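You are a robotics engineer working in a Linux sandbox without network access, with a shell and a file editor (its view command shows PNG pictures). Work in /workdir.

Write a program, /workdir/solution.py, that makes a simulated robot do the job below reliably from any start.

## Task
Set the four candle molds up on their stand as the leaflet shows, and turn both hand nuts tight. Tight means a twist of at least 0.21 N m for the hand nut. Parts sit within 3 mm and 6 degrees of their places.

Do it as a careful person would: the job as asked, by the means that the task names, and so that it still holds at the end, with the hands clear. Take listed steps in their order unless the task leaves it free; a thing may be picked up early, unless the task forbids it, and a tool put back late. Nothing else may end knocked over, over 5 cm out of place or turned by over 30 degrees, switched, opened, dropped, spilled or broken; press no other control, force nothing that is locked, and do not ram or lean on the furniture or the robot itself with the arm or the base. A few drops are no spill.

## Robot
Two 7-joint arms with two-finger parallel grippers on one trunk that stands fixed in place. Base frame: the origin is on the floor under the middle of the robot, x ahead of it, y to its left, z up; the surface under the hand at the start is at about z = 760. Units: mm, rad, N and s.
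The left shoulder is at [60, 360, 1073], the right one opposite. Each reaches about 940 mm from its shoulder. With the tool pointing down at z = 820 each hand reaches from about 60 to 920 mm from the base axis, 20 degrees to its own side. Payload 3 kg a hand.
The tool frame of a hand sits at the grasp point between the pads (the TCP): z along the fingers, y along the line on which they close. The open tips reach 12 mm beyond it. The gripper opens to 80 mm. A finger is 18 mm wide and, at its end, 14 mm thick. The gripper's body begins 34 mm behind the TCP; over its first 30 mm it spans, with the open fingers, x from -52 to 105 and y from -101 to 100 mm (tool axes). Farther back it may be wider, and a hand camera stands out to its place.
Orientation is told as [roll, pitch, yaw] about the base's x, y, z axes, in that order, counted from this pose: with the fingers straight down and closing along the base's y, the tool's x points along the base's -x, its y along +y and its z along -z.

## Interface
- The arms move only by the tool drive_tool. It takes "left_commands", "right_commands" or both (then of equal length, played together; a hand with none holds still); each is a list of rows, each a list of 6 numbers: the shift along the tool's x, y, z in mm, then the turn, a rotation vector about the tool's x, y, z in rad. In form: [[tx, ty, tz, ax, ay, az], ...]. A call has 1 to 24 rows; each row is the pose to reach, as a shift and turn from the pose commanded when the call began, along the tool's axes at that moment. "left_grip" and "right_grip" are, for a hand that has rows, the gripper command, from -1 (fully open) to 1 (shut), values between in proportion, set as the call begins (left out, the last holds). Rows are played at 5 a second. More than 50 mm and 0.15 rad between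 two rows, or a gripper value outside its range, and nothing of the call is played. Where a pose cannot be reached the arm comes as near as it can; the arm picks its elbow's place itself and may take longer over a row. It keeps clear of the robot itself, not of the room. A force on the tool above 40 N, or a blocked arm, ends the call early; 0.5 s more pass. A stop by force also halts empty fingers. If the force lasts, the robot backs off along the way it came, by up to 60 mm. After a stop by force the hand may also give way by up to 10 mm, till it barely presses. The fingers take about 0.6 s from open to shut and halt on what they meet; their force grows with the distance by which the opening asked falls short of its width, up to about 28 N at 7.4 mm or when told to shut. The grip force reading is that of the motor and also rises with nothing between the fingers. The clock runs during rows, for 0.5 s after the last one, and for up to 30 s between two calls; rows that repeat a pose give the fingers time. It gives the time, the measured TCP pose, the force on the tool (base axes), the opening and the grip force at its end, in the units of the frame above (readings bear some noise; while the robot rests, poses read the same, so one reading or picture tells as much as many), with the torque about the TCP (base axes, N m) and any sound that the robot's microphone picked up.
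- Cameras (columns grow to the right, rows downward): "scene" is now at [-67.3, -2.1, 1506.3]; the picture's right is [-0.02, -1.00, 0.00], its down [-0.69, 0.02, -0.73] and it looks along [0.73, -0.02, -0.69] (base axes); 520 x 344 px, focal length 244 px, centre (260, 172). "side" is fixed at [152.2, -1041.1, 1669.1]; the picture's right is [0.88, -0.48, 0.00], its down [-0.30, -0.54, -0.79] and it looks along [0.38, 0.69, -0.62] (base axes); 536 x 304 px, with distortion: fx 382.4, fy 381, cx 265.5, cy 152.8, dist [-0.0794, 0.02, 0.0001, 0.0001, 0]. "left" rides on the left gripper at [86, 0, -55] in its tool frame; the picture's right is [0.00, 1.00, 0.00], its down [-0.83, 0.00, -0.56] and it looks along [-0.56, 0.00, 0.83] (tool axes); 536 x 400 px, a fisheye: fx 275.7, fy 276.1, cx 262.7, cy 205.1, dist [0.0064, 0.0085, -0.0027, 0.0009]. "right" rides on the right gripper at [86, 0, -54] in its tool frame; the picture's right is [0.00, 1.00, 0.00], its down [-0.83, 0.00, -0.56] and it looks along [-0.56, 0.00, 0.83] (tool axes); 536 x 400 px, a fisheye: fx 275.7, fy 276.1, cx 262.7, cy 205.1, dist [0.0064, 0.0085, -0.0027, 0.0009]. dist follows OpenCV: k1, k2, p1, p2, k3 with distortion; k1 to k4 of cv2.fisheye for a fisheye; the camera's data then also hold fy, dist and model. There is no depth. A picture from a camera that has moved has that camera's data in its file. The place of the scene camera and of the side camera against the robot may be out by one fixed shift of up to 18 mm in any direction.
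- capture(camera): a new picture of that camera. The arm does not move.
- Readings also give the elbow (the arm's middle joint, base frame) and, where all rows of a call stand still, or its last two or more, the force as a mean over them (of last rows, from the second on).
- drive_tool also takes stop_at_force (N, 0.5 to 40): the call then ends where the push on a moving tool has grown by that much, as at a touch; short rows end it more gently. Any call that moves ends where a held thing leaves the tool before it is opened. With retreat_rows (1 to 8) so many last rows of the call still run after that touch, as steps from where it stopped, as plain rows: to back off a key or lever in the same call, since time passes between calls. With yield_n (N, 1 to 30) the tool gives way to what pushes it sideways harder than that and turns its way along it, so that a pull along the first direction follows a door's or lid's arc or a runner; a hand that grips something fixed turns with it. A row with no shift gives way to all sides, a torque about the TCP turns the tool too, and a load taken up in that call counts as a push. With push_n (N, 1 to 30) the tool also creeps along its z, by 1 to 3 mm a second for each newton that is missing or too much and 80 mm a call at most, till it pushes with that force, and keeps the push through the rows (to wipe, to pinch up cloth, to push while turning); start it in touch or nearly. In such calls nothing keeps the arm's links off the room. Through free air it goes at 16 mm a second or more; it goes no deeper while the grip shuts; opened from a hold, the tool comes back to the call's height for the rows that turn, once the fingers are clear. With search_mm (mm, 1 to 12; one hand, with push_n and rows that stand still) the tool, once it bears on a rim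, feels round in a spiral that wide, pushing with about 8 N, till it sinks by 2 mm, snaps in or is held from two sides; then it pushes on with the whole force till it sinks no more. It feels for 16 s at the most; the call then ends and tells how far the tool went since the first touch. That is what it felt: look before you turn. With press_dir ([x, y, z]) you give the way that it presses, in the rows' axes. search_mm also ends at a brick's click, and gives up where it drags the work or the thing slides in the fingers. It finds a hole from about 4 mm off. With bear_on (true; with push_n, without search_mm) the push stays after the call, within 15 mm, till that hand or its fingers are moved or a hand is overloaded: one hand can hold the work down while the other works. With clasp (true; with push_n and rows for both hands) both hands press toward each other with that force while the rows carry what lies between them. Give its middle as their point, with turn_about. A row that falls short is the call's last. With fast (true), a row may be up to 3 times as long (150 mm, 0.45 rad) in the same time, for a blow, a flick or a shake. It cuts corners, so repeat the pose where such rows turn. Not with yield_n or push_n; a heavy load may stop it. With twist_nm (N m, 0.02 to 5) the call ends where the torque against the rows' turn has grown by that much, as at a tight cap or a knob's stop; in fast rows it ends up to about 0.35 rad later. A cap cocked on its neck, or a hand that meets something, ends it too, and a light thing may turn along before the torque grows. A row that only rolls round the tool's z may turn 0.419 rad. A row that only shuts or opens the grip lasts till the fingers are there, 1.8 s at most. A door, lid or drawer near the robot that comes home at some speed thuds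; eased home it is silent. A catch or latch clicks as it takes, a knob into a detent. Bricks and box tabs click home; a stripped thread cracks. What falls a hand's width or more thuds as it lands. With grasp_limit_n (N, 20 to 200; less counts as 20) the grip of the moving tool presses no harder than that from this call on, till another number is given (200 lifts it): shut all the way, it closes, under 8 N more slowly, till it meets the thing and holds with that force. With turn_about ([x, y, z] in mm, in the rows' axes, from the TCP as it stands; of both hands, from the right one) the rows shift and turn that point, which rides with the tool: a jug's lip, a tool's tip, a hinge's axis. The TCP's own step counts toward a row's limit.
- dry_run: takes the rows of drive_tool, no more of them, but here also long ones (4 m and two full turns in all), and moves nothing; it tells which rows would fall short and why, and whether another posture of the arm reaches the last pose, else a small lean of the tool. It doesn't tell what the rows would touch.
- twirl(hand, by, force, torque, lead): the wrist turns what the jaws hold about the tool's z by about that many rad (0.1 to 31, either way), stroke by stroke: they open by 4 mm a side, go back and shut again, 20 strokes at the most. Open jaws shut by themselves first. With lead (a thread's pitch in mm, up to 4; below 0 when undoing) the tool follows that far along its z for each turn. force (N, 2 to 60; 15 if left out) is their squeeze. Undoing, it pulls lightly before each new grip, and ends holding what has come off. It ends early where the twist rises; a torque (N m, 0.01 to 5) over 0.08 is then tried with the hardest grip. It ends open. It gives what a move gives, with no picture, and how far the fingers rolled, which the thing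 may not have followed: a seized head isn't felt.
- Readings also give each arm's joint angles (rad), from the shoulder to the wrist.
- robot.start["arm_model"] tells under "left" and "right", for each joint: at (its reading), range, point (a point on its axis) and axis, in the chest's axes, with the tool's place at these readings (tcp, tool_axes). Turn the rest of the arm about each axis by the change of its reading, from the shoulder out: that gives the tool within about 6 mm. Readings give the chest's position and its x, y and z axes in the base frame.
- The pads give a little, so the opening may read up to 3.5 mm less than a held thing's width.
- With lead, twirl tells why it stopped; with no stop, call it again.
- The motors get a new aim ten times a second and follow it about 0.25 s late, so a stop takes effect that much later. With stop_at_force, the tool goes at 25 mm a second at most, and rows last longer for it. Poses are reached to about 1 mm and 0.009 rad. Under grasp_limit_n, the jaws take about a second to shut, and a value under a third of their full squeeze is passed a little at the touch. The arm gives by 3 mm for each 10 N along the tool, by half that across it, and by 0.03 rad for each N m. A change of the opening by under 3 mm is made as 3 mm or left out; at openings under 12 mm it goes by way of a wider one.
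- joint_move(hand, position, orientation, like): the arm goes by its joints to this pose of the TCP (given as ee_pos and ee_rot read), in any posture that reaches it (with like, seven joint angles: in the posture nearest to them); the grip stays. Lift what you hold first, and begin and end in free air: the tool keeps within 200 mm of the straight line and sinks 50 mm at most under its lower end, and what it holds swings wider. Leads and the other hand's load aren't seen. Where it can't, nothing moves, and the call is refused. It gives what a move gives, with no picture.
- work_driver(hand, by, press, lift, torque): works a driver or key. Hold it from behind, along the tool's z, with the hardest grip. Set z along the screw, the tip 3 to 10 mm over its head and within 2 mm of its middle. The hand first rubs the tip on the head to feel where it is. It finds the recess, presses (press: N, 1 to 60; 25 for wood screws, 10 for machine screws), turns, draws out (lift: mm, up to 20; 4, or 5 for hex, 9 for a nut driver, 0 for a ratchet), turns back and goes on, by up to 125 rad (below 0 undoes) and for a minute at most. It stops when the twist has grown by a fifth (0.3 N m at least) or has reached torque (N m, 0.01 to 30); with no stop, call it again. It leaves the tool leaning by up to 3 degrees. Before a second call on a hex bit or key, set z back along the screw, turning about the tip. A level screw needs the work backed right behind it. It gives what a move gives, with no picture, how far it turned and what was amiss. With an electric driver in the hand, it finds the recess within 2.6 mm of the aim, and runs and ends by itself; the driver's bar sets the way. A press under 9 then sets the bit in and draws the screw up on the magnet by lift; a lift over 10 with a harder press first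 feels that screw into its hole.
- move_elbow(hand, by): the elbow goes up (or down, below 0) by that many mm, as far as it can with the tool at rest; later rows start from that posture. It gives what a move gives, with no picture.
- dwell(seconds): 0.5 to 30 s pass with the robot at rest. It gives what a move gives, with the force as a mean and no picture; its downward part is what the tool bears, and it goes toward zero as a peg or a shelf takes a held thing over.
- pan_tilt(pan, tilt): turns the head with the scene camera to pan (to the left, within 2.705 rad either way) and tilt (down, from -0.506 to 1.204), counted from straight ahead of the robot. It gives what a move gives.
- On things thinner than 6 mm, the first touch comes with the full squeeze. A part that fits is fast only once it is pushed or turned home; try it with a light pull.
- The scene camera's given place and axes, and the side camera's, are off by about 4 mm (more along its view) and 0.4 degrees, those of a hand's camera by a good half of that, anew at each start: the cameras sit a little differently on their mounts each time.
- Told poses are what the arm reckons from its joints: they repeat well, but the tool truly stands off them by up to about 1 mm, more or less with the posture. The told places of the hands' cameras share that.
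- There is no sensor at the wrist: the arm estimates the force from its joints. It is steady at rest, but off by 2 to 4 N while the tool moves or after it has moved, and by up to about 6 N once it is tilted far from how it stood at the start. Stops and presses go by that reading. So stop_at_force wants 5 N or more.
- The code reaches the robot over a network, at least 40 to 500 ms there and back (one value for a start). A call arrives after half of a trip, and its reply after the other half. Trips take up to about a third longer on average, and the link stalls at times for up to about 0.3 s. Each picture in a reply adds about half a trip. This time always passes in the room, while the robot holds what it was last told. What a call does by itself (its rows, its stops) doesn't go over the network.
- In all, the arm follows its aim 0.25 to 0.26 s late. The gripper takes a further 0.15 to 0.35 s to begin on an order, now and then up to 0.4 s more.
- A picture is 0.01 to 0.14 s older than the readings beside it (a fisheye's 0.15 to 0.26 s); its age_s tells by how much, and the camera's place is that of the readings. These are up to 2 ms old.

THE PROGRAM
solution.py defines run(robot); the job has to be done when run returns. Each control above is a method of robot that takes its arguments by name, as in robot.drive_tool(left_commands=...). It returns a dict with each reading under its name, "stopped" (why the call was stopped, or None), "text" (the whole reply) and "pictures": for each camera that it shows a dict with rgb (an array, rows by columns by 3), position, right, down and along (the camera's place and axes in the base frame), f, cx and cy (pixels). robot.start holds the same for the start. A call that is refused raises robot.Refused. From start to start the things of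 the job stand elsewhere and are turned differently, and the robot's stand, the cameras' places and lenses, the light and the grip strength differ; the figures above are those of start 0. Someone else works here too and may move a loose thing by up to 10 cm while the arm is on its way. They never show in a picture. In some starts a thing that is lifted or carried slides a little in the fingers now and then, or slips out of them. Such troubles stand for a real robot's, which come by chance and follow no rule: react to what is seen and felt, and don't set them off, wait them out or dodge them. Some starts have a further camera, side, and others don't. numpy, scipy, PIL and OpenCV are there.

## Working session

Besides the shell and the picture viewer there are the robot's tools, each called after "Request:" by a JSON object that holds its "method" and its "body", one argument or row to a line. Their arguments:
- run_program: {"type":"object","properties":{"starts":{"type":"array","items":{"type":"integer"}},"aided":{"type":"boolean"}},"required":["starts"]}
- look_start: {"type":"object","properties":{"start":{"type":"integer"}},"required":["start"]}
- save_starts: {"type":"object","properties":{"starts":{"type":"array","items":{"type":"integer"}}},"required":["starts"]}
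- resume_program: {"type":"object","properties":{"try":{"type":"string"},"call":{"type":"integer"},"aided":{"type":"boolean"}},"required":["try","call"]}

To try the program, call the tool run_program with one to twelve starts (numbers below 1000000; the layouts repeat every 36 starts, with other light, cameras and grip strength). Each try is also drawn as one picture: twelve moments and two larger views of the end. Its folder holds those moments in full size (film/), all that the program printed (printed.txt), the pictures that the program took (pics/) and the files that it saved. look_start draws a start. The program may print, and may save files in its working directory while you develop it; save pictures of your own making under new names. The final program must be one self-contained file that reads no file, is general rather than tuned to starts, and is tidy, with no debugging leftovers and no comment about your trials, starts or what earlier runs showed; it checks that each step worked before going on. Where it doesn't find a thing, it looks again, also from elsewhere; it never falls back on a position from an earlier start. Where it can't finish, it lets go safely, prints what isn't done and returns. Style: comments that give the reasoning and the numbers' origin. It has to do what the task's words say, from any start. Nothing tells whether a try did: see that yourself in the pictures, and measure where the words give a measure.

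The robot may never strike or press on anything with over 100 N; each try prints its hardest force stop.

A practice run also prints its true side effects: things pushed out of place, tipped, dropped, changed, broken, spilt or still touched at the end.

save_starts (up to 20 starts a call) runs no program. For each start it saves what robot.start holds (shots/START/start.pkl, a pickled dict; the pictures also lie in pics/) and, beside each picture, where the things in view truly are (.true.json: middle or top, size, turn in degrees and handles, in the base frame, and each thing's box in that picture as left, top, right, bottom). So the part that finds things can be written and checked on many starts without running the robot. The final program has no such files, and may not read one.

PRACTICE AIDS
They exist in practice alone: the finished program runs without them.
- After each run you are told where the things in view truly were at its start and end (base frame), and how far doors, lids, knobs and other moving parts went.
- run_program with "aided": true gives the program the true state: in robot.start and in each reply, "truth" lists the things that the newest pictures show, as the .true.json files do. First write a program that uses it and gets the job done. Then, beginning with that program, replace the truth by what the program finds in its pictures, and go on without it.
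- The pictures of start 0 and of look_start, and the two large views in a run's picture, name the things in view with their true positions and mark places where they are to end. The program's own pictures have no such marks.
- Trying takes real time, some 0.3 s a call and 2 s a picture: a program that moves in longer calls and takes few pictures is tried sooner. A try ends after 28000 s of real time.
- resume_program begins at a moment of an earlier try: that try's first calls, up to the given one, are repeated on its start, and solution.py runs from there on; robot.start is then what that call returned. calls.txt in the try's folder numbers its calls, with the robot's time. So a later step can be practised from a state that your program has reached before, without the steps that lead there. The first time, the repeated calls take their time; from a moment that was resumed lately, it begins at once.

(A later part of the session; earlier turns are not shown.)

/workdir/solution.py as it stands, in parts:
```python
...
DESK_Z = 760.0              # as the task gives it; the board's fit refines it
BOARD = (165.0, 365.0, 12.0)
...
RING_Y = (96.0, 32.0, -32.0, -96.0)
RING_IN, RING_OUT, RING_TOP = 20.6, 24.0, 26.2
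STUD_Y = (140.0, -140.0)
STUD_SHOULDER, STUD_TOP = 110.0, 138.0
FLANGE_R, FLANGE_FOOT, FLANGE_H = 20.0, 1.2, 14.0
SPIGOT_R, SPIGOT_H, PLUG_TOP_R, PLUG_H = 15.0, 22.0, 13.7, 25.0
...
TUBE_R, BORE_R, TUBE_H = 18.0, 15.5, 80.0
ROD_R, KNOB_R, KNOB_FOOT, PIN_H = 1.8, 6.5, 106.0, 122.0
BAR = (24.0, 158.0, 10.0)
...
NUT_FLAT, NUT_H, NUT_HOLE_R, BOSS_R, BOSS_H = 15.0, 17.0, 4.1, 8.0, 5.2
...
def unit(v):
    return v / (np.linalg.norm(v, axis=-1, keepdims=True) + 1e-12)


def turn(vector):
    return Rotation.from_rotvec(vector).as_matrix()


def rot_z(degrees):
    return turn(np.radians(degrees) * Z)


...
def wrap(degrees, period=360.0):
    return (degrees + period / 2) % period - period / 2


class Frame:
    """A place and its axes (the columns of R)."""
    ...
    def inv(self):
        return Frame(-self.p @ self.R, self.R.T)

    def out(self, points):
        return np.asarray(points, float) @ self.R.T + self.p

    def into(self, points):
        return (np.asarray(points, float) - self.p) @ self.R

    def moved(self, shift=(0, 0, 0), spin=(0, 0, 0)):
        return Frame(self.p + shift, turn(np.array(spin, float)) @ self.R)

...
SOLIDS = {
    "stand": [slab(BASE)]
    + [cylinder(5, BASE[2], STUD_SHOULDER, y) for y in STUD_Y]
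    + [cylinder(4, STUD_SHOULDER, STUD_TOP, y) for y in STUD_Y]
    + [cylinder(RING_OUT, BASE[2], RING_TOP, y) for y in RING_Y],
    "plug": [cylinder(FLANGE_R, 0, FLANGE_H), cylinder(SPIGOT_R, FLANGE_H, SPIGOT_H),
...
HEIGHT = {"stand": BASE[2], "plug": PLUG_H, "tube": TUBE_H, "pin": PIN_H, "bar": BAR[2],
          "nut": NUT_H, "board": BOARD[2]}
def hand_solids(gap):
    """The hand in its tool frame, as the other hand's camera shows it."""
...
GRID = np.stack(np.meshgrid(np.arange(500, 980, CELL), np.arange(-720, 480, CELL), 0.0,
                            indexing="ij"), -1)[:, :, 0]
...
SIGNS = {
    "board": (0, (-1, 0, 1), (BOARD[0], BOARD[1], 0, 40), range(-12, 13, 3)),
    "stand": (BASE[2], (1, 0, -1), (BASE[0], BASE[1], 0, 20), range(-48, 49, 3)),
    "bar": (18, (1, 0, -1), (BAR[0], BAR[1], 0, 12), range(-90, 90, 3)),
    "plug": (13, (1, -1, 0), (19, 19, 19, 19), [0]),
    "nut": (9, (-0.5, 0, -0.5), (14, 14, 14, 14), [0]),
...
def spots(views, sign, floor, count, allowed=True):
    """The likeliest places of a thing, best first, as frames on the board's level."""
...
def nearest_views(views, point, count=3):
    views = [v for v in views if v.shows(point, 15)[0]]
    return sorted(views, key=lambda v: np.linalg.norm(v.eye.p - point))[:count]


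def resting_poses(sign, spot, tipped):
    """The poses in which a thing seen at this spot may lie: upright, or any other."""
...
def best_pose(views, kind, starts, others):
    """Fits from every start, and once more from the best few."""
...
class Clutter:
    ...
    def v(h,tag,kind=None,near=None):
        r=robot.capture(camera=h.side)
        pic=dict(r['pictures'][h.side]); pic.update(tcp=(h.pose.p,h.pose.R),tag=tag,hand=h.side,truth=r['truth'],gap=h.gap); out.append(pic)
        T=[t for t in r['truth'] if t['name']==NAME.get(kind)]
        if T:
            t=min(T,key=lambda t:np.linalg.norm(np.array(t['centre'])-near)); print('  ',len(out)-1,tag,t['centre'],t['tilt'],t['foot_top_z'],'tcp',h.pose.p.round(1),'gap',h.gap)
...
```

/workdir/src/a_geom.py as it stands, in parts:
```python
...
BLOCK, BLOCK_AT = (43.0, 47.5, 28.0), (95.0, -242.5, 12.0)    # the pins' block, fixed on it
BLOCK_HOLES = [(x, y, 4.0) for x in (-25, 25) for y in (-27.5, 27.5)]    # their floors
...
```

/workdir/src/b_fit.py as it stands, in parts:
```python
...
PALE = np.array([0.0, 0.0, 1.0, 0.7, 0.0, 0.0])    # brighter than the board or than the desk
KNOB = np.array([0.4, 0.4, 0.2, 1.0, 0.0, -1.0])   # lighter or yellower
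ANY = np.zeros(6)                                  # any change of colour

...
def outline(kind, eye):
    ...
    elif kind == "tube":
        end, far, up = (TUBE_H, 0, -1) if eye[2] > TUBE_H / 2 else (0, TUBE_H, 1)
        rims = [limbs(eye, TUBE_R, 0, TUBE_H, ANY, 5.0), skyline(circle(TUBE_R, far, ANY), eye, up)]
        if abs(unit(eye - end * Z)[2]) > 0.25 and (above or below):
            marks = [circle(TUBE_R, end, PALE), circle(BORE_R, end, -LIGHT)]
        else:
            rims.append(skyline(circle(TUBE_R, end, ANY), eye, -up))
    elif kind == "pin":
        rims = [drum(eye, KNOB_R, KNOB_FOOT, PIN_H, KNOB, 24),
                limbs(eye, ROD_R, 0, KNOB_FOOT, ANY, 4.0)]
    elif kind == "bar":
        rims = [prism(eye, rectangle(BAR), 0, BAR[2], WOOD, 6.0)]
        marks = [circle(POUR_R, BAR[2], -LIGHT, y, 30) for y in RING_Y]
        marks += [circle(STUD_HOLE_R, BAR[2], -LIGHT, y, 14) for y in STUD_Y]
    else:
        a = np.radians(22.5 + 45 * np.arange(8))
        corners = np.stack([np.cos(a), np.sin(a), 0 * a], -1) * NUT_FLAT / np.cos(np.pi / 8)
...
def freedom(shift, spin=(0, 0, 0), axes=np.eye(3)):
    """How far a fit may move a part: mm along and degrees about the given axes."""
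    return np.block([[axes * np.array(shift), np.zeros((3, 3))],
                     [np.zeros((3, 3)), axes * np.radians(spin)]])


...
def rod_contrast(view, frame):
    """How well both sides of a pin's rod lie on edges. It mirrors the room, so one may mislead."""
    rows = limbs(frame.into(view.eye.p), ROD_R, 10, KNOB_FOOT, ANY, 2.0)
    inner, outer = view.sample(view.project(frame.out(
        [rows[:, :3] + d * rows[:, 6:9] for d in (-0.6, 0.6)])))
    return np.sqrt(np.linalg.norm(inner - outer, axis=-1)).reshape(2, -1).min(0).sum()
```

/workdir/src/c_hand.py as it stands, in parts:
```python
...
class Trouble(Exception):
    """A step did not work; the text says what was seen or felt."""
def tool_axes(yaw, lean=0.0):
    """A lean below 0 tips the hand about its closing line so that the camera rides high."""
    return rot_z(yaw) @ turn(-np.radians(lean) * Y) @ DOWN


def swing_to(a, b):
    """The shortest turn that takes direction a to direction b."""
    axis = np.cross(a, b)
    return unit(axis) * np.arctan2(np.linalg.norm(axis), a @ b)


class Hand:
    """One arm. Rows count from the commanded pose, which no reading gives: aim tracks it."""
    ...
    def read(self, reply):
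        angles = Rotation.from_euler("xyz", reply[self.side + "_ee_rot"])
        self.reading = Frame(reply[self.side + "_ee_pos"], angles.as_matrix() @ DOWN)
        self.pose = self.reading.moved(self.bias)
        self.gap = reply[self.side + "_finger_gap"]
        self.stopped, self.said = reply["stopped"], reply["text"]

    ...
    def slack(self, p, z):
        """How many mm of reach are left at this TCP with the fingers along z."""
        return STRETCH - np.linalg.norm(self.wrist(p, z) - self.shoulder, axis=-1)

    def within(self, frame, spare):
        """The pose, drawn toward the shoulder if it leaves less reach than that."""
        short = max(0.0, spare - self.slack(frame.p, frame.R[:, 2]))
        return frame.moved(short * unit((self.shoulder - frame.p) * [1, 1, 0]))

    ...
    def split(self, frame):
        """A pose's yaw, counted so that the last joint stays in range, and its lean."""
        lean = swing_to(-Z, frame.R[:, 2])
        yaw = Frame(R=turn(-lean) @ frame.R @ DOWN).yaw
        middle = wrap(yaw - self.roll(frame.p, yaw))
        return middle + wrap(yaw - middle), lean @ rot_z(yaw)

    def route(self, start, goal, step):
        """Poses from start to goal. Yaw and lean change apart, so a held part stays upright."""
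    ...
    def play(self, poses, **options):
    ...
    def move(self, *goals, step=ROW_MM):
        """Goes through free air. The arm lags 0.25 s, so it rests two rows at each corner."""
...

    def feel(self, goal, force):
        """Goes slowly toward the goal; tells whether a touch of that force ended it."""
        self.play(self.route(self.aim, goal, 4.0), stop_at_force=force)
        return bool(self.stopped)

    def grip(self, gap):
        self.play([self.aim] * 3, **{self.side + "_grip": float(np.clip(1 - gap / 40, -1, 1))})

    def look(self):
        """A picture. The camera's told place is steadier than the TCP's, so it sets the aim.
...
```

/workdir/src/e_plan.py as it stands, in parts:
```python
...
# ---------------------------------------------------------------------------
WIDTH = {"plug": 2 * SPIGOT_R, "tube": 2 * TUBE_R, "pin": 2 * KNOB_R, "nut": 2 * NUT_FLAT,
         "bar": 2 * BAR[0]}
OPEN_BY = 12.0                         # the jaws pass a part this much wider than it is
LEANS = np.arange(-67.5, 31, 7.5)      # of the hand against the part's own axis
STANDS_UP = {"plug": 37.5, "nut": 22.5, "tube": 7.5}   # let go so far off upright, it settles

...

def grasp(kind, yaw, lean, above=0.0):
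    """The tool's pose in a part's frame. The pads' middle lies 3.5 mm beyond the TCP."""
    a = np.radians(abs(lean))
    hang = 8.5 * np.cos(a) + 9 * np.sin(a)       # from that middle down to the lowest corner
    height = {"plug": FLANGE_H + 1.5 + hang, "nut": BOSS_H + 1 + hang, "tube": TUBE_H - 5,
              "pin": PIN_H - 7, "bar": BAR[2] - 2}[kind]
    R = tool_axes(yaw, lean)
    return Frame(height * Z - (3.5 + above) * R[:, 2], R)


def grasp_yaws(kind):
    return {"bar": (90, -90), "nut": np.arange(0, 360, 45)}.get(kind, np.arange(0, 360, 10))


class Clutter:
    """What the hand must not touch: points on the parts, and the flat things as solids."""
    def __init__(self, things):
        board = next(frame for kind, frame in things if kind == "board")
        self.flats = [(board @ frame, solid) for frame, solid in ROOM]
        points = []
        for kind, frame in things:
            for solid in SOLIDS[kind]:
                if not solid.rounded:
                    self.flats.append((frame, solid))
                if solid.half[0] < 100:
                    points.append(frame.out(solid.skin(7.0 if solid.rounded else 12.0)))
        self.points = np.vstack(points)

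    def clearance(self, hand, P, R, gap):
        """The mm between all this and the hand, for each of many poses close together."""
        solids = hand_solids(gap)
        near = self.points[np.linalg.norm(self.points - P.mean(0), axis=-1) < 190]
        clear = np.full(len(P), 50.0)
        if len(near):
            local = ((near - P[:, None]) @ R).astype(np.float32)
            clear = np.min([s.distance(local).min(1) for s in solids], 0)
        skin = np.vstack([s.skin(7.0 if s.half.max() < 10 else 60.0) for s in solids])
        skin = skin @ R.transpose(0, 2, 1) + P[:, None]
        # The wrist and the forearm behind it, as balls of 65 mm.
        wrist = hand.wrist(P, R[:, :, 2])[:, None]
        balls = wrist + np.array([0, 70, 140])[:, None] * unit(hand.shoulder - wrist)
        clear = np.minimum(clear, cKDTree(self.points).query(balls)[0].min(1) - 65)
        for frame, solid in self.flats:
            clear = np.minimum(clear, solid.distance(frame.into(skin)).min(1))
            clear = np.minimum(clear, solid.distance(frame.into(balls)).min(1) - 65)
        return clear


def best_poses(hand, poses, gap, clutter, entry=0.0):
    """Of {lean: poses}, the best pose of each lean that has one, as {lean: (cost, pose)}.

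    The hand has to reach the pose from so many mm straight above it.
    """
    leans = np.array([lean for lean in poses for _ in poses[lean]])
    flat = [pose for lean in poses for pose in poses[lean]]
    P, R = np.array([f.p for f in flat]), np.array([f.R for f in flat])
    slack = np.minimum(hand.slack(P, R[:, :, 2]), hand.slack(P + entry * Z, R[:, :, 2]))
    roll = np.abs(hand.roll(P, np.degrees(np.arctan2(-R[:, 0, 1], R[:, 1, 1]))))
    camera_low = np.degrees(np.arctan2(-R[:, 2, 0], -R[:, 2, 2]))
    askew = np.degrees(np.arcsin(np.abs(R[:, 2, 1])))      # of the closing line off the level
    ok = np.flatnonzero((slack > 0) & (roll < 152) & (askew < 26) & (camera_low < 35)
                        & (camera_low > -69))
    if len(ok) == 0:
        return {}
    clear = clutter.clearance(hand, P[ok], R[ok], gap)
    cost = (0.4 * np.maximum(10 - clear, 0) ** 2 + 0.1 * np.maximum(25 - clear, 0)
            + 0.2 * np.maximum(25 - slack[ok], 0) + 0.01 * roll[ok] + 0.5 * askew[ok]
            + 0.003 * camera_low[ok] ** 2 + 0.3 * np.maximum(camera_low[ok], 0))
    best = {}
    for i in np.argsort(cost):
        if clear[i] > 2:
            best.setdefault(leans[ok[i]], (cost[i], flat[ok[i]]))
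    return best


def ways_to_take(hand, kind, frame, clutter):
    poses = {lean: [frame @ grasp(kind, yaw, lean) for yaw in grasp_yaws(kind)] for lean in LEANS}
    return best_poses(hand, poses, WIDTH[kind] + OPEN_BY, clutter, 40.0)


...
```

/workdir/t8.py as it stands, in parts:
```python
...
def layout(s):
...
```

```bash
cd /workdir && python3 - <<'E'
def sub(p,a,b):
    s=open(p).read(); assert a in s,(p,a); open(p,'w').write(s.replace(a,b))
p='src/b_fit.py'
sub(p,"KNOB = np.array([0.4, 0.4, 0.2, 1.0, 0.0, -1.0])   # lighter or yellower\n","")
sub(p,"PIN_H, KNOB, 24)","PIN_H, ANY, 24)")
p='src/c_hand.py'
sub(p,'''    def feel(self, goal, force):
        """Goes slowly toward the goal; tells whether a touch of that force ended it."""
        self.play(self.route(self.aim, goal, 4.0), stop_at_force=force)
        return bool(self.stopped)
''','''    def feel(self, *goals, force):
        """Goes slowly through the goals; tells whether a touch of that force ended it."""
        legs = zip((self.aim,) + goals, goals)
        self.play([pose for a, b in legs for pose in self.route(a, b, 4.5)], stop_at_force=force)
        return bool(self.stopped)
''')
p='src/e_plan.py'
sub(p,'''WIDTH = {"plug": 2 * SPIGOT_R,''','''WIDTH = {"plug": 30.0,''')
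sub(p,'''"plug": FLANGE_H + 1.5 + hang, "nut": BOSS_H + 1 + hang, "tube": TUBE_H - 5,''','''"plug": FLANGE_H + 2 + hang, "nut": BOSS_H + 1 + hang, "tube": TUBE_H - 2,''')
sub(p,"def grasp(kind, yaw, lean, above=0.0):","def grasp(kind, yaw, lean):")
sub(p,"Frame(height * Z - (3.5 + above) * R[:, 2], R)","Frame(height * Z - 3.5 * R[:, 2], R)")
s=open(p).read()
i=s.index("        skin = np.vstack([s.skin(7.0 if"); j=s.index("def best_poses")
s=s[:i]+'''        skin = np.vstack([s.skin(7.0 if s.half.max() < 10 else 60.0) for s in solids])
        tips = skin[:, 2] > -6
        skin = skin @ R.transpose(0, 2, 1) + P[:, None]
        # The wrist and the forearm behind it, as balls of 65 mm.
        wrist = hand.wrist(P, R[:, :, 2])[:, None]
        balls = wrist + np.array([0, 70, 140])[:, None] * unit(hand.shoulder - wrist)
        clear = np.minimum(clear, self.tree.query(balls)[0].min(1) - 65)
        for frame, solid in self.flats:
            # The tips may come closer to what the parts lie on: its height is well known.
            scale = np.where(tips & (solid.half[0] > 100) & (solid.half[2] < 30), 3, 1)
            clear = np.minimum(clear, (solid.distance(frame.into(skin)) * scale).min(1))
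            clear = np.minimum(clear, solid.distance(frame.into(balls)).min(1) - 65)
        return clear


'''+s[j:]
s=s.replace("        self.points = np.vstack(points)\n","        self.points = np.vstack(points)\n        self.tree = cKDTree(self.points)\n")
i=s.index("def ways_to_take")
s=s[:i]+'''def leans_for(kind, to_seat):
    """The wrist twirls a nut about the tool's axis, so that has to lie close to the stud's."""
    return (-5.0, -3.0, 0.0, 3.0, 5.0) if kind == "nut" and to_seat else LEANS


def ways_to_take(hand, kind, frame, clutter, leans):
    """A tipped part lies low, so the hand may have to hold it nearer to its fingertips."""
    ways = {}
    for lift in (0, 3, 6, 8) if frame.tilt > 10 else (0,):
        poses = {lean: [(frame @ grasp(kind, yaw, lean)).moved(lift * Z)
                        for yaw in grasp_yaws(kind)] for lean in leans}
        found = best_poses(hand, poses, WIDTH[kind] + OPEN_BY, clutter, RISE[kind])
        for lean, (cost, pose) in found.items():
            if lean not in ways or cost + 2 * lift < ways[lean][0]:
                ways[lean] = (cost + 2 * lift, pose)
    return ways


def ways_to_put(hand, kind, frame, clutter, leans):
    """A nut, being round on its stud, may go down at any turn."""
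    yaws = grasp_yaws("plug" if kind == "nut" else kind)
    poses = {lean: [frame @ grasp(kind, yaw, lean) for yaw in yaws] for lean in leans}
    return best_poses(hand, poses, WIDTH[kind] + 8, clutter, RISE[kind])
'''
s=s.replace("STANDS_UP =","""RISE = {"plug": 40, "pin": 40, "tube": 120, "bar": 40, "nut": 30}   # straight up, till it is free
STANDS_UP =""")
s=s.replace("def best_poses(hand, poses, gap, clutter, entry=0.0):","def best_poses(hand, poses, gap, clutter, entry):")
open(p,'w').write(s)
E
cat > src/f_scene.py <<'E'


# ---------------------------------------------------------------------------
# What lies where
# ---------------------------------------------------------------------------
# The leaflet's steps in their order, with each part's places along the stand.
STEPS = {"plug": RING_Y, "pin": RING_Y, "tube": RING_Y, "bar": (0.0,), "nut": STUD_Y}
# Heights of a part's foot on the stand: where it first meets its place, and where it is home.
# A plug stands in its ring, a pin sinks 21 mm into the plug, a tube rests on the plug's flange
# and the bar on the tubes; a nut slides 7 mm onto its stud and is screwed down onto the bar.
MOUTH = {"plug": RING_TOP, "pin": 44.5, "tube": 44.5, "bar": STUD_TOP, "nut": STUD_TOP}
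SEAT = {"plug": 19.5, "pin": 23.5, "tube": 33.5, "bar": 113.5, "nut": 131.0}
NUT_DOWN = SEAT["bar"] + BAR[2]
RACK_TOP = SEAT["pin"] + PIN_H
SPIN = {"nut": 10, "bar": 2}     # degrees that a fit may turn what is not round
STILL = freedom((0, 0, 0))


class Part:
    """A loose part. A pin in the block knows its hole; moves counts its being set aside."""

    def __init__(self, kind, frame, hole=None):
        self.kind, self.frame, self.hole, self.moves = kind, frame, hole, 0

    @property
    def middle(self):
        return self.frame.out(HEIGHT[self.kind] / 2 * Z)


def leaning_pin(views, foot, others):
    """A pin in a hole about 22 mm deep. It leans by 2.5 degrees, any way."""
    leans = [0 * X] + [np.radians(2.5) * rot_z(a) @ X for a in range(0, 360, 60)]
    fits = [fit(views, "pin", foot.moved(spin=lean), freedom((0.3, 0.3, 0.3), (2, 2, 0)), others,
                pivot=11) for lean in leans]
    return max(fits, key=lambda f: f.merit)


class Scene:
    def __init__(self):
        self.stand = self.board = self.block = None
        self.loose = []
        self.placed = {}      # (kind, place): the part's frame on the stand

    def things(self, but=None):
        """All that is known, as (kind, frame), less one loose part, placed part or fixture."""
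        things = {"board": ("board", self.board), "block": ("block", self.block),
                  "stand": ("stand", self.stand)}
        things.update({key: (key[0], self.stand @ frame) for key, frame in self.placed.items()})
        things.update({part: (part.kind, part.frame) for part in self.loose})
        return [thing for key, thing in things.items() if key != but and thing[1] is not None]

    def open_places(self, kind):
        return [y for y in STEPS[kind] if (kind, y) not in self.placed]

    def missing(self, kind):
        return len(self.open_places(kind)) - sum(part.kind == kind for part in self.loose)

    def seat(self, kind, y):
        """Pins and tubes go by their plug, which has 0.6 mm of play in its ring."""
        on_plug = kind in ("pin", "tube")
        xy = self.placed["plug", y].p[:2] if on_plug else (0, y)
        return self.stand @ Frame((*xy, SEAT[kind]))

    def find_stand(self, views):
        starts = spots(views, "stand", DESK_Z + BOARD[2], 2)
        starts += [self.stand] if self.stand is not None else []
        fits = [best_pose(views, "stand", [start],
                          [(kind, start @ frame) for (kind, _), frame in self.placed.items()])
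                for start in starts]
        best = max(fits, key=lambda f: f.merit, default=None)
        if best is not None and best.score > 0.55:
            self.stand = best.frame
            return True
        return False

    def find_board(self, views):
        starts = [start.moved(-BOARD[2] * Z) for start in spots(views, "board", self.stand.p[2], 1)]
        found = best_pose(views, "board", starts, self.things("board"))
        if found is None or found.score < 0.4:
            raise Trouble("the board was not found")
        self.board = found.frame
        block = self.board @ Frame(BLOCK_AT)
        self.block = best_pose(nearest_views(views, block.p), "block", [block], []).frame

    def unclaimed(self):
        """The cells of the search that are near the board and hold no known part."""
        free = SOLIDS["board"][0].distance(self.board.into(GRID + self.stand.p[2] * Z)) < 150
        for kind, frame in self.things():
            if kind not in ("board", "stand", "pin"):
                level = GRID + frame.out(HEIGHT[kind] / 2 * Z)[2] * Z
                free &= SOLIDS[kind][0].distance(frame.into(level)) > 6
        return free

    def claim(self, kind, frame):
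        """Lists a part that was found, unless it is one that is known already."""
        part = Part(kind, frame)
        known = [Part(*thing) for thing in self.things() if thing[0] == kind]
        if all(np.linalg.norm(other.middle - part.middle) > 0.6 * WIDTH[kind] for other in known):
            self.loose.append(part)

    def search(self, views, kind):
        """Lists the parts of a kind that are plain to see, and gives back the doubtful ones."""
        if kind == "pin":
            for hole in map(Frame, BLOCK_HOLES):
                foot = self.block @ hole
                found = leaning_pin(nearest_views(views, foot.p + 80 * Z), foot, self.things())
                if found.score > 0.6 and self.missing(kind) > 0:
                    self.loose.append(Part(kind, found.frame, hole))
        doubtful = []
        for sign in (sign for sign in SIGNS if sign.endswith(kind)):
            count = self.missing(kind) + 2 if self.missing(kind) > 0 else 0
            for spot in spots(views, sign, self.stand.p[2], count, self.unclaimed()):
                near, fits = nearest_views(views, spot.p + SIGNS[sign][0] * Z, 4), []
                for tipped in (False, True):
                    if self.missing(kind) > 0 and not any(f.score > 0.9 for f in fits):
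                        found = best_pose(near, kind, resting_poses(sign, spot, tipped),
                                          self.things())
                        fits += [found] if found else []
                found = max(fits, key=lambda f: f.merit, default=None)
                if found and found.score > 0.75 and found.frame.tilt < 1:
                    self.claim(kind, found.frame)
                elif found and found.score > 0.35:
                    doubtful.append(found)
        return sorted(doubtful, key=lambda f: -f.score)

    def follow(self, part, views):
        """Measures a loose part anew as the hand nears it."""
        others, spin = self.things(part), SPIN.get(part.kind, 0)
        if part.hole is not None:
            self.block = fit(views, "block", self.block, freedom((2, 2, 0.5), (0, 0, 1)),
                             self.things("block")).frame
            found = leaning_pin(views, self.block @ part.hole, self.things(part))
        elif part.frame.tilt < 1:
            found = fit(views, part.kind, part.frame, freedom((5, 5, 0.7), (0, 0, spin)), others,
                        (9, 6, 4, 2.5, 2))
        else:
            free = freedom((1.5, 1.5, 1.5), (3, 3, spin), part.frame.R)
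            found = fit(views, part.kind, part.frame, free, others)
        now = fit(views[-1:], part.kind, found.frame, freedom((0.5, 0.5, 0.5)), others, (3, 2))
        if now.score < 0.5 or np.linalg.norm(found.frame.p - part.frame.p) > 10:
            raise Trouble(f"a {part.kind} is not where it was seen")
        part.frame = found.frame

    def follow_stand(self, views, in_hand):
        """Measures the stand anew: it is loose, and a push of 3 N shifts it."""
        found = fit(views, "stand", self.stand, freedom((4, 4, 0.3), (0, 0, 1.5)),
                    self.things("stand") + in_hand, (9, 6, 4, 2.5, 2))
        if found.score < 0.45:
            raise Trouble("the stand is not where it was seen")
        self.stand = found.frame

    def see_placed(self, views, kind, y, in_hand=()):
        """Tells whether a part is at its place on the stand, and keeps its pose if so."""
        seat, others = self.seat(kind, y), self.things((kind, y)) + list(in_hand)
        if kind == "pin":
            found = leaning_pin(views, seat, others)
        else:
            found = fit(views, kind, seat, freedom((0.7, 0.7, 0.7), (0, 0, SPIN.get(kind, 0))),
                        others, (6, 4, 2.5, 2))
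        there = found.score > 0.55 and np.linalg.norm(found.frame.p - seat.p) < 3
        if there:
            self.placed[kind, y] = self.stand.inv() @ found.frame
        return there
E
cat > src/g_job.py <<'E'


# ---------------------------------------------------------------------------
# The job
# ---------------------------------------------------------------------------
# Where each hand looks from, as (shift from the stand, yaw, lean). The right one covers the
# stand, the pins and the nuts, the left one the plugs and tubes. Both see the stand from
# several sides, which tells how their cameras sit.
SURVEY = {
    "right": [((-40, 0, 200), 0, 0), ((-30, -30, 190), 90, -10), ((-10, 60, 190), 180, -25),
              ((-20, -200, 200), 180, -20), ((-110, -330, 200), 180, -10),
              ((0, -250, 200), 60, 0)],
    "left": [((-30, 300, 200), -180, -25), ((-120, 220, 200), -180, -15),
             ((-40, 160, 200), -110, -10), ((-70, 180, 200), -20, 0)],
}
HELD_GAP = {"plug": (22, 33), "pin": (9, 15), "tube": (32, 39), "bar": (44, 51), "nut": (27, 35)}
TIGHT = 0.35       # N m; well over the 0.21 asked for, since the wrist only estimates it
MAX_TROUBLES = 12


class Move:
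    """A planned carry: to a place on the stand, or with place None to a free spot."""

    def __init__(self, cost, hand, part, frame, take, put, place=None):
        self.cost, self.hand, self.part, self.put, self.place = cost, hand, part, put, place
        self.frame, self.grip = frame, frame.inv() @ take


class Job:
    def __init__(self, robot):
        self.robot, self.scene = robot, Scene()
        self.right, self.left = Hand(robot, "right"), Hand(robot, "left")
        self.hand = self.left     # the one at work; the other is parked
        self.load = None          # the part that it holds, in the tool's frame
        self.calibrated = False

    # -- Getting about ------------------------------------------------------
    def lowest(self, R):
        """How far below the TCP the hand and its load reach when it is turned so."""
        points = [solid.skin(60.0) for solid in hand_solids(self.hand.gap)]
        if self.load:
            points += [self.load.frame.out(solid.skin(8.0)) for solid in SOLIDS[self.load.kind]]
        return -(np.vstack(points) @ R[2]).min()

    def aloft(self, pose, *turned):
        """The pose, at the height at which everything passes 20 mm over the tallest things."""
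        floor = DESK_Z + BOARD[2] if self.scene.stand is None else self.scene.stand.p[2]
        z = floor + RACK_TOP + 20 + max(self.lowest(f.R) for f in (pose,) + turned)
        return self.hand.within(pose.moved(max(0.0, z - pose.p[2]) * Z), 3)

    def fly(self, goal):
        """Goes up, across and down to the goal; near either end it keeps to the vertical."""
        start, rise = self.hand.aim, RISE[self.load.kind] if self.load else 40
        ends = []
        for end, other in ((start, goal), (goal, start)):
            top = self.aloft(end, other)
            drawn_in = np.linalg.norm((top.p - end.p)[:2]) > 1 and top.p[2] > end.p[2] + rise
            ends.append([end.moved(rise * Z)] * int(drawn_in) + [top] * int(top.p[2] > end.p[2] + 1))
        self.hand.move(*ends[0], *ends[1][::-1], goal)

    def park(self):
        """Takes the hand high up to its side. The left elbow has to keep off the wall."""
        y = 350 if self.scene.board is None else self.scene.board.p[1] + 540
        if self.hand is self.left:
            self.fly(Frame((660, y, 1060), tool_axes(-90)))
        else:
            self.fly(Frame((560, -430, 1060), tool_axes(90)))

    def use(self, hand):
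        if hand is not self.hand:
            self.park()
            self.hand = hand

    def look_from(self, point, yaw, lean):
        self.fly(self.hand.within(Frame(point, tool_axes(yaw, lean)), 15))
        return self.hand.look()

    # -- Looking ------------------------------------------------------------
    def survey(self):
        """Finds the stand, the board and every part that is not yet in its place."""
        scene, views = self.scene, []
        scene.loose = []
        self.use(self.right)
        self.hand.grip(80)
        for y in (-170, -30, -310):      # over the middle of the desk first
            views.append(self.look_from((680, y, 1040), 0, -10))
            if scene.find_stand(views):
                break
        else:
            raise Trouble("the stand was not found")
        centre = scene.stand.p if scene.board is None else scene.board.out((60, 0, BOARD[2]))
        for hand in (self.right, self.left):
            self.use(hand)
            hand.grip(80)
            own = [self.look_from(centre + shift, *turned) for shift, *turned in SURVEY[hand.side]]
            own = views + own if hand is self.right else own
            if not self.calibrated:
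                self.calibrate(own)
            views = own if hand is self.right else views + own
        self.calibrated = True
        if scene.board is None:
            scene.find_board(views)
        step = next((kind for kind in STEPS if scene.open_places(kind)), "nut")
        for y in scene.open_places(step) if step != "nut" else ():
            scene.see_placed(nearest_views(views, scene.seat(step, y).p), step, y)
        # Tall things first, as they hide the low ones.
        doubts = {kind: scene.search(views, kind) for kind in ("pin", "tube", "bar", "plug", "nut")}
        for kind, doubtful in doubts.items():
            for found in doubtful:
                if scene.missing(kind) > 0:
                    self.inspect(Part(kind, found.frame))

    def calibrate(self, views):
        """The camera sits up to 3 mm off its told place. The right hand's view sets the stand."""
        first = self.hand is self.right
        free = freedom((6, 6, 4), (0, 0, 2)) if first else freedom((0.7, 0.7, 0.7), (0, 0, 0.1))
        found = fit(views, "stand", self.scene.stand, free, windows=(8, 6, 4, 2.5, 2, 2),
                    mount=Frame())
        if found.score < 0.5:
            raise Trouble("the stand is not where it was seen")
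        self.hand.mount = found.mount
        for view in views:
            view.eye = view.told @ found.mount
        if first:
            self.scene.stand = found.frame

    def inspect(self, part):
        """Looks at a tipped or doubtful part from three sides, and lists it if it is real."""
        scene, point = self.scene, part.middle + 100 * Z
        self.use(max((self.right, self.left), key=lambda hand: hand.slack(point, -Z)))
        hand, clutter, views = self.hand, Clutter(scene.things()), []
        hand.grip(80)
        for roll, lean in ((-90, 0), (0, 0), (130, -15)):
            yaw = -hand.sign * roll - hand.roll(point, 0)
            pose = hand.within(Frame(point, tool_axes(yaw, lean)), 10)
            while clutter.clearance(hand, pose.p[None], pose.R[None], 80)[0] < 20:
                pose = hand.within(pose.moved(15 * Z), 10)
            self.fly(pose)
            views.append(hand.look())
        spot = Frame((*part.middle[:2], scene.stand.p[2]), rot_z(part.frame.yaw))
        starts = [part.frame]
        if part.kind in ("plug", "nut"):
            starts += resting_poses(part.kind, spot, False) + resting_poses(part.kind, spot, True)
        found = best_pose(views, part.kind, starts, scene.things())
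        if found.score > 0.62:
            scene.claim(part.kind, found.frame)

    def see_load(self, view):
        """Measures the part in the fingers, where it may have slid."""
        kind, held = self.load.kind, self.load.frame
        self.check_grip()
        if kind == "pin":      # the camera sees its sideways lean; the other is known from the pick
            leans = [Frame(held.p * [1, 0, 1] + tip * Y, turn(swing_to(
                held.R[:, 2], unit(held.R[:, 2] * [115, 0, 115] + (knob - tip) * Y))) @ held.R)
                for knob in (-0.5, 0, 0.5) for tip in np.arange(-8, 8.1, 0.4)]
            self.load.frame = max(leans, key=lambda f: rod_contrast(view, view.tool @ f))
            return
        # The grip flattens a rubber plug to the jaws' opening.
        squash = min(1.0, view.gap / 29.7) if kind == "plug" else 1.0
        tool, back = view.tool @ Frame(R=np.diag([1, squash, 1])), np.diag([1, 1 / squash, 1])
        tilt = 0.4 if kind in ("plug", "nut") else 1.5
        found = fit([view], kind, tool @ held, freedom((1.5, 1.5, 0.7), (tilt, tilt, SPIN.get(kind, 0))),
                    pivot=HEIGHT[kind] - 3)
        if found.score > 0.55:
            held = Frame(R=back) @ view.tool.inv() @ found.frame
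            self.load.frame = Frame(held.p, Rotation.from_matrix(held.R).as_matrix())

    def check_grip(self):
        low, high = HELD_GAP[self.load.kind]
        if not low < self.hand.gap < high:
            raise Trouble(f"the {self.load.kind} is not in the fingers (opening {self.hand.gap})")

    # -- Choosing the next move -----------------------------------------------
    def takes(self, hand, part, leans):
        """Yields (lean, cost, the part's frame, the tool's pose). A tube has two like ends."""
        clutter, frames = Clutter(self.scene.things(part)), [part.frame]
        if part.kind == "tube" and part.frame.tilt > 45:
            frames.append(part.frame @ Frame(TUBE_H * Z, turn(np.pi * X)))
        # The parked left hand is in the right one's way at the far left.
        if hand is self.left or part.middle[1] < self.scene.board.p[1] + 375:
            for frame in frames:
                for lean, (cost, pose) in ways_to_take(hand, part.kind, frame, clutter, leans).items():
                    yield lean, cost + 2 * (hand is not self.hand), frame, pose

    def moves_to_stand(self, kind):
        scene, leans = self.scene, leans_for(kind, True)
        clutter, moves = Clutter(scene.things()), []
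        for hand in (self.right, self.left):
            puts = {y: ways_to_put(hand, kind, scene.seat(kind, y), clutter, leans)
                    for y in scene.open_places(kind)}
            for part in scene.loose if any(puts.values()) else ():
                for lean, cost, frame, take in self.takes(hand, part, leans) if part.kind == kind else ():
                    cost += 3 * abs(lean) * (kind == "nut")
                    moves += [Move(cost + ways[lean][0], hand, part, frame, take, ways[lean][1], y)
                              for y, ways in puts.items() if lean in ways]
        return moves

    def free_spots(self, clutter, away_from):
        """A few places on the board with room round them, best where both hands reach."""
        cells = np.mgrid[-120:61:15, -320:321:15].reshape(2, -1).T
        points = self.scene.board.out(np.c_[cells, np.full(len(cells), BOARD[2])])
        low = cKDTree(clutter.points[:, :2]).query(points[:, :2])[0]
        tall = cKDTree(clutter.points[clutter.points[:, 2] > points[0, 2] + 35, :2])
        reach = np.minimum(*(hand.slack(points + 30 * Z, -Z) for hand in (self.right, self.left)))
        worth = (np.minimum(low, 50) + np.minimum(tall.query(points[:, :2])[0], 110)
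                 + 0.5 * np.minimum(reach, 20) - 0.05 * np.linalg.norm(points - away_from, axis=1))
        worth[(low < 30) | (np.linalg.norm(points - away_from, axis=1) < 0)] = -np.inf
        found = []
        while len(found) < 3 and np.isfinite(worth.max()):
            found.append(Frame(points[np.argmax(worth)]))
            worth[np.linalg.norm(points - found[-1].p, axis=1) < 60] = -np.inf
        return found

    def moves_aside(self, part):
        """Moves that stand a part up at a free spot; a low one may be let go leaning."""
        clutter, moves = Clutter(self.scene.things(part)), []
        for hand in (self.right, self.left) if part.kind in STANDS_UP else ():
            takes = list(self.takes(hand, part, LEANS))
            for spot in self.free_spots(clutter, part.middle) if takes else ():
                for put_lean, (put_cost, put) in ways_to_put(hand, part.kind, spot, clutter, LEANS).items():
                    moves += [Move(cost + put_cost + 0.5 * abs(lean - put_lean) + 15 * part.moves,
                                   hand, part, frame, take, put)
                              for lean, cost, frame, take in takes
                              if abs(lean - put_lean) <= STANDS_UP[part.kind]]
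        return moves

    def next_move(self, kind):
        """The cheapest carry to the stand, or else one that makes such a carry possible."""
        def cheapest(moves):
            return min(moves, key=lambda move: move.cost, default=None)
        scene = self.scene
        direct = cheapest(self.moves_to_stand(kind))
        if direct and direct.cost < 35:
            return direct
        parts = [part for part in scene.loose if part.kind == kind]
        aside = cheapest([move for part in parts for move in self.moves_aside(part)])
        if not aside or aside.cost > 25:      # hemmed in: a neighbour has to make room
            def distance(other):
                return min(np.linalg.norm((other.middle - part.middle)[:2]) for part in parts)
            near = [other for other in scene.loose if other.kind == "tube" and other not in parts
                    and parts and distance(other) < 130]
            for other in sorted(near, key=distance):
                room = cheapest(self.moves_aside(other))
                if room and room.cost < (aside.cost if aside else np.inf):
                    aside = room
                    break
        if direct and (not aside or direct.cost < aside.cost + 25):
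            return direct
        if not aside:
            raise Trouble(f"no {kind} was found that a hand can take to the stand")
        return aside

    # -- Handling -------------------------------------------------------------
    def take(self, move):
        """Picks the part up, measuring it twice on the way down."""
        hand, scene, part = self.hand, self.scene, move.part
        part.frame = move.frame
        self.fly(self.aloft(part.frame @ move.grip))
        hand.grip(WIDTH[part.kind] + OPEN_BY)
        views = [hand.look()]
        scene.follow(part, views)
        self.fly((part.frame @ move.grip).moved(35 * Z))
        views.append(hand.look())
        scene.follow(part, views)
        pose = part.frame @ move.grip
        if hand.feel(pose.moved(25 * Z), pose, pose, force=10):
            raise Trouble(f"the fingers met something on the way to a {part.kind}")
        hand.grip(0)
        # The pads draw the part into their middle plane.
        held = hand.pose.inv() @ part.frame
        axis = held.R[:, 2]
        held = Frame(held.p * [1, 0, 1], turn(swing_to(axis, unit(axis * [1, 0, 1]))) @ held.R)
        self.load = Part(part.kind, held, part.hole)
        self.load.moves = part.moves
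        scene.loose.remove(part)
        self.check_grip()
        hand.move(pose.moved(30 * Z), step=15)

    def holding(self, seat, pose, height):
        """The tool's pose, near the given one, that holds the load upright over a seat."""
        R = pose.R @ self.load.frame.R
        R = turn(swing_to(R[:, 2], Z)) @ R
        if self.load.kind == "bar":
            R = rot_z(wrap(seat.yaw - Frame(R=R).yaw, 180)) @ R
        return Frame(seat.p + height * Z, R) @ self.load.frame.inv()

    def insert(self, y, pose):
        """Sets the load into its place. Where it meets a rim, it looks again and tries beside."""
        hand, scene, kind = self.hand, self.scene, self.load.kind
        depth = MOUTH[kind] - SEAT[kind]

        def at(height, nudge=(0, 0)):
            across = rot_z(pose.yaw) @ (*nudge, 0)
            return self.holding(scene.seat(kind, y).moved(across), pose, height)

        def measure():
            view = hand.look()
            self.see_load(view)
            in_hand = [(kind, view.tool @ self.load.frame)]
            if kind != "bar" or len(seen) == 0:
                scene.follow_stand([view], in_hand)
            if kind in ("pin", "tube"):
                scene.see_placed([view], "plug", y, in_hand)
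            seen.append(view)

        def height():
            self.check_grip()
            return (hand.pose @ self.load.frame).p[2] - scene.seat(kind, y).p[2]

        seen = []
        self.fly(self.aloft(hand.aim if kind == "bar" else at(0)))
        measure()
        self.fly(at(RACK_TOP + 8 - SEAT[kind]) if kind in ("tube", "bar") else at(depth + 8))
        if kind == "tube" and hand.feel(at(depth + 8), force=8):
            raise Trouble("the tube met something on its way over the pin")
        for nudge in NUDGES[kind]:
            measure()
            start = height()
            hand.feel(at(start - 3, nudge), at(-4, nudge), force=6)
            for force in (12, 18) if kind != "nut" else ():
                if 0.8 < height() < depth - 1:
                    hand.feel(hand.aim.moved(-12 * Z), force=force)
            if height() < 2.5:
                break
            hand.move(hand.aim.moved((start - height()) * Z), step=15)
        else:
            raise Trouble(f"the {kind} does not go into its place")

    def let_go(self):
        self.hand.grip(WIDTH[self.load.kind] + 8)
        self.load = None
        self.hand.move(self.hand.aim.moved(40 * Z), step=20)

    def set_down(self, pose):
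        """Lowers the load onto the board under this pose, and finds it again when it is free."""
        hand, scene, load = self.hand, self.scene, self.load
        low = min(((pose @ load.frame).out(s.skin(4.0))[:, 2]).min() for s in SOLIDS[load.kind])
        pose = pose.moved((scene.stand.p[2] - low) * Z)
        self.fly(pose.moved(15 * Z))
        self.check_grip()
        hand.feel(pose.moved(-5 * Z), force=5)
        self.let_go()
        middle = Part(load.kind, pose @ load.frame).middle
        spot = Frame((*middle[:2], scene.stand.p[2]))
        starts = [start.moved((dx, dy, 0)) for start in resting_poses(load.kind, spot, False)
                  for dx, dy in ((0, 0), (6, 0), (-6, 0), (0, 6), (0, -6))]
        found = best_pose([hand.look()], load.kind, starts, scene.things())
        if found.score < 0.7:
            raise Trouble(f"the {load.kind} does not stand where it was set down")
        scene.loose.append(Part(load.kind, Frame((*found.frame.p[:2], spot.p[2]), found.frame.R)))
        scene.loose[-1].moves = load.moves + 1

    def tighten(self, y):
        """Twirls the nut down: 7.5 mm at 1.25 mm a turn are 38 rad."""
        hand = self.hand
        self.load = None
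        for _ in range(3):
            hand.read(self.robot.twirl(hand=hand.side, by=25, force=20, torque=TIGHT, lead=1.25))
            hand.aim = hand.pose
            if "twist" in (hand.stopped or ""):
                break
        else:
            raise Trouble("a nut turns without getting tight")
        hand.move(hand.aim.moved(40 * Z), step=20)
        self.scene.placed["nut", y] = Frame((0, y, NUT_DOWN))

    def carry(self, move):
        kind, y = move.part.kind, move.place
        self.use(move.hand)
        self.take(move)
        if y is None:
            return self.set_down(move.put)
        self.insert(y, move.put)
        if kind == "nut":
            return self.tighten(y)
        self.let_go()
        view = self.hand.look()
        if kind != "bar":
            self.scene.follow_stand([view], [(kind, self.scene.seat(kind, y))])
        if not self.scene.see_placed([view], kind, y):
            raise Trouble(f"the {kind} is not seen in its place")

    def free_hand(self):
        """After a trouble: gets the hand up and empty, putting down what it still holds."""
        hand = self.hand
        if self.load and HELD_GAP[self.load.kind][0] < hand.gap:
            self.fly(self.aloft(hand.aim))
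            clutter = Clutter(self.scene.things())
            spot = self.free_spots(clutter, hand.aim.p)[0]
            self.set_down(hand.within(self.holding(spot, hand.aim, 0), 5))
        self.load = None
        self.fly(self.aloft(hand.aim))

    def work(self):
        troubles, lost = 0, True
        while troubles < MAX_TROUBLES:
            try:
                if lost:
                    self.free_hand()
                    self.survey()
                    lost = False
                kind = next((kind for kind in STEPS if self.scene.open_places(kind)), None)
                if kind is None:
                    break
                self.carry(self.next_move(kind))
            except (Trouble, self.robot.Refused) as trouble:
                print("Looking again:", trouble)
                troubles, lost = troubles + 1, True
        self.park()


# Shifts to try when a part meets the rim of its place, along and across the camera's view.
RING = [(0, 0), (0, 0), (1, 0), (-1, 0), (0, 1), (0, -1), (2, 0), (-2, 0)]
NUDGES = {kind: np.array(RING) * size for kind, size in
          {"plug": 1.5, "pin": 3.5, "tube": 1.5, "bar": 1.2, "nut": 1.2}.items()}


def run(robot):
    Job(robot).work()
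E
cat > dev_log.py <<'E'


# ======== development harness ========
import pickle, time, os, traceback, sys
NAME={'plug':'mold plug','tube':'mold tube','nut':'hand nut','pin':'wick pin','bar':'clamp bar','stand':'mold stand'}
LOG=open('log.txt','w'); G={'truth':[],'calls':0,'t':0,'elbow':0,'views':[]}
def log(*a): print('[%d %.0fs]'%(G['calls'],G['t']),*a,file=LOG,flush=True)
np.set_printoptions(precision=1,suppress=True,linewidth=200)
class Spy:
    def __init__(s,r): s.r=r; s.start=r.start; s.Refused=r.Refused
    def __getattr__(s,n):
        def call(**k):
            G['calls']+=1; r=getattr(s.r,n)(**k); G['t']=r.get('time',G['t'])
            if 'truth' in r and n=='capture': G['truth']=r['truth']
            if 'left_elbow' in r: G['elbow']=max(G['elbow'],r['left_elbow'][1])
            if r['stopped'] and 'stop_at_force' not in k or n=='twirl': log('  stop',n,r['stopped'],[l for l in r['text'].split('\n') if 'rolled' in l or 'strokes' in l])
            for l in r['text'].split('\n'):
                if 'sound' in l or 'heard' in l or 'left the' in l: log('  SOUND',l)
            return r
        return call
def true_near(kind,frame):
    c=frame.out(Z*({'stand':69}.get(kind) or HEIGHT[kind]/2)); T=[t for t in G['truth'] if t['name']==NAME.get(kind) and 'size' in t]
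    if not T: return ''
    t=min(T,key=lambda t:np.linalg.norm(np.array(t['centre'])-c)); return 'err %s tilt %.1f/%d'%(c-t['centre'],frame.tilt,t['tilt'])
_fit=fit
def fit(views,kind,*a,**k):
    f=_fit(views,kind,*a,**k); G[kind]=f; return f
def wrap_(cls,name,after=None,before=None):
    f=getattr(cls,name)
    def g(s,*a,**k):
        if before: before(s,*a,**k)
        try: r=f(s,*a,**k)
        except Trouble as e:
            if after and cls is Scene: log('  FAIL',name,e,{k:'%.2f/%d'%(G[k].score,G[k].count) for k in HEIGHT if k in G})
            raise
        if after: after(s,r,*a,**k)
        return r
    setattr(cls,name,g)
sc=lambda k:'%.2f/%d'%(G[k].score,G[k].count)
def _look(h,v): G['views'].append(dict(call=G['calls'],side=h.side,tool=(v.tool.p,v.tool.R),gap=v.gap,mount=(h.mount.p,h.mount.R)))
wrap_(Hand,'look',_look)
wrap_(Hand,'feel',lambda h,r,*g,force:log('   feel',force,r,'off',h.pose.p-g[-1].p,'gap',h.gap,(h.stopped or '')[:60] if r and 'touch' not in (h.stopped or '') else ''))
wrap_(Scene,'follow',lambda s,r,p,v:log('   follow',p.kind,p.frame.p,sc(p.kind),true_near(p.kind,p.frame)))
wrap_(Scene,'follow_stand',lambda s,r,*a:log('   stand',s.stand.p,'%.2f'%s.stand.yaw,sc('stand')))
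wrap_(Scene,'see_placed',lambda s,r,v,k,y,*a:log('   placed',k,y,r,s.stand.into(G[k].frame.p)-[0,y,SEAT[k]],sc(k),true_near(k,s.stand@s.placed[k,y]) if r else ''))
wrap_(Job,'see_load',lambda j,r,v:log('   load',j.load.frame.p,sc(j.load.kind),(v.tool@j.load.frame).p,true_near(j.load.kind,v.tool@j.load.frame)))
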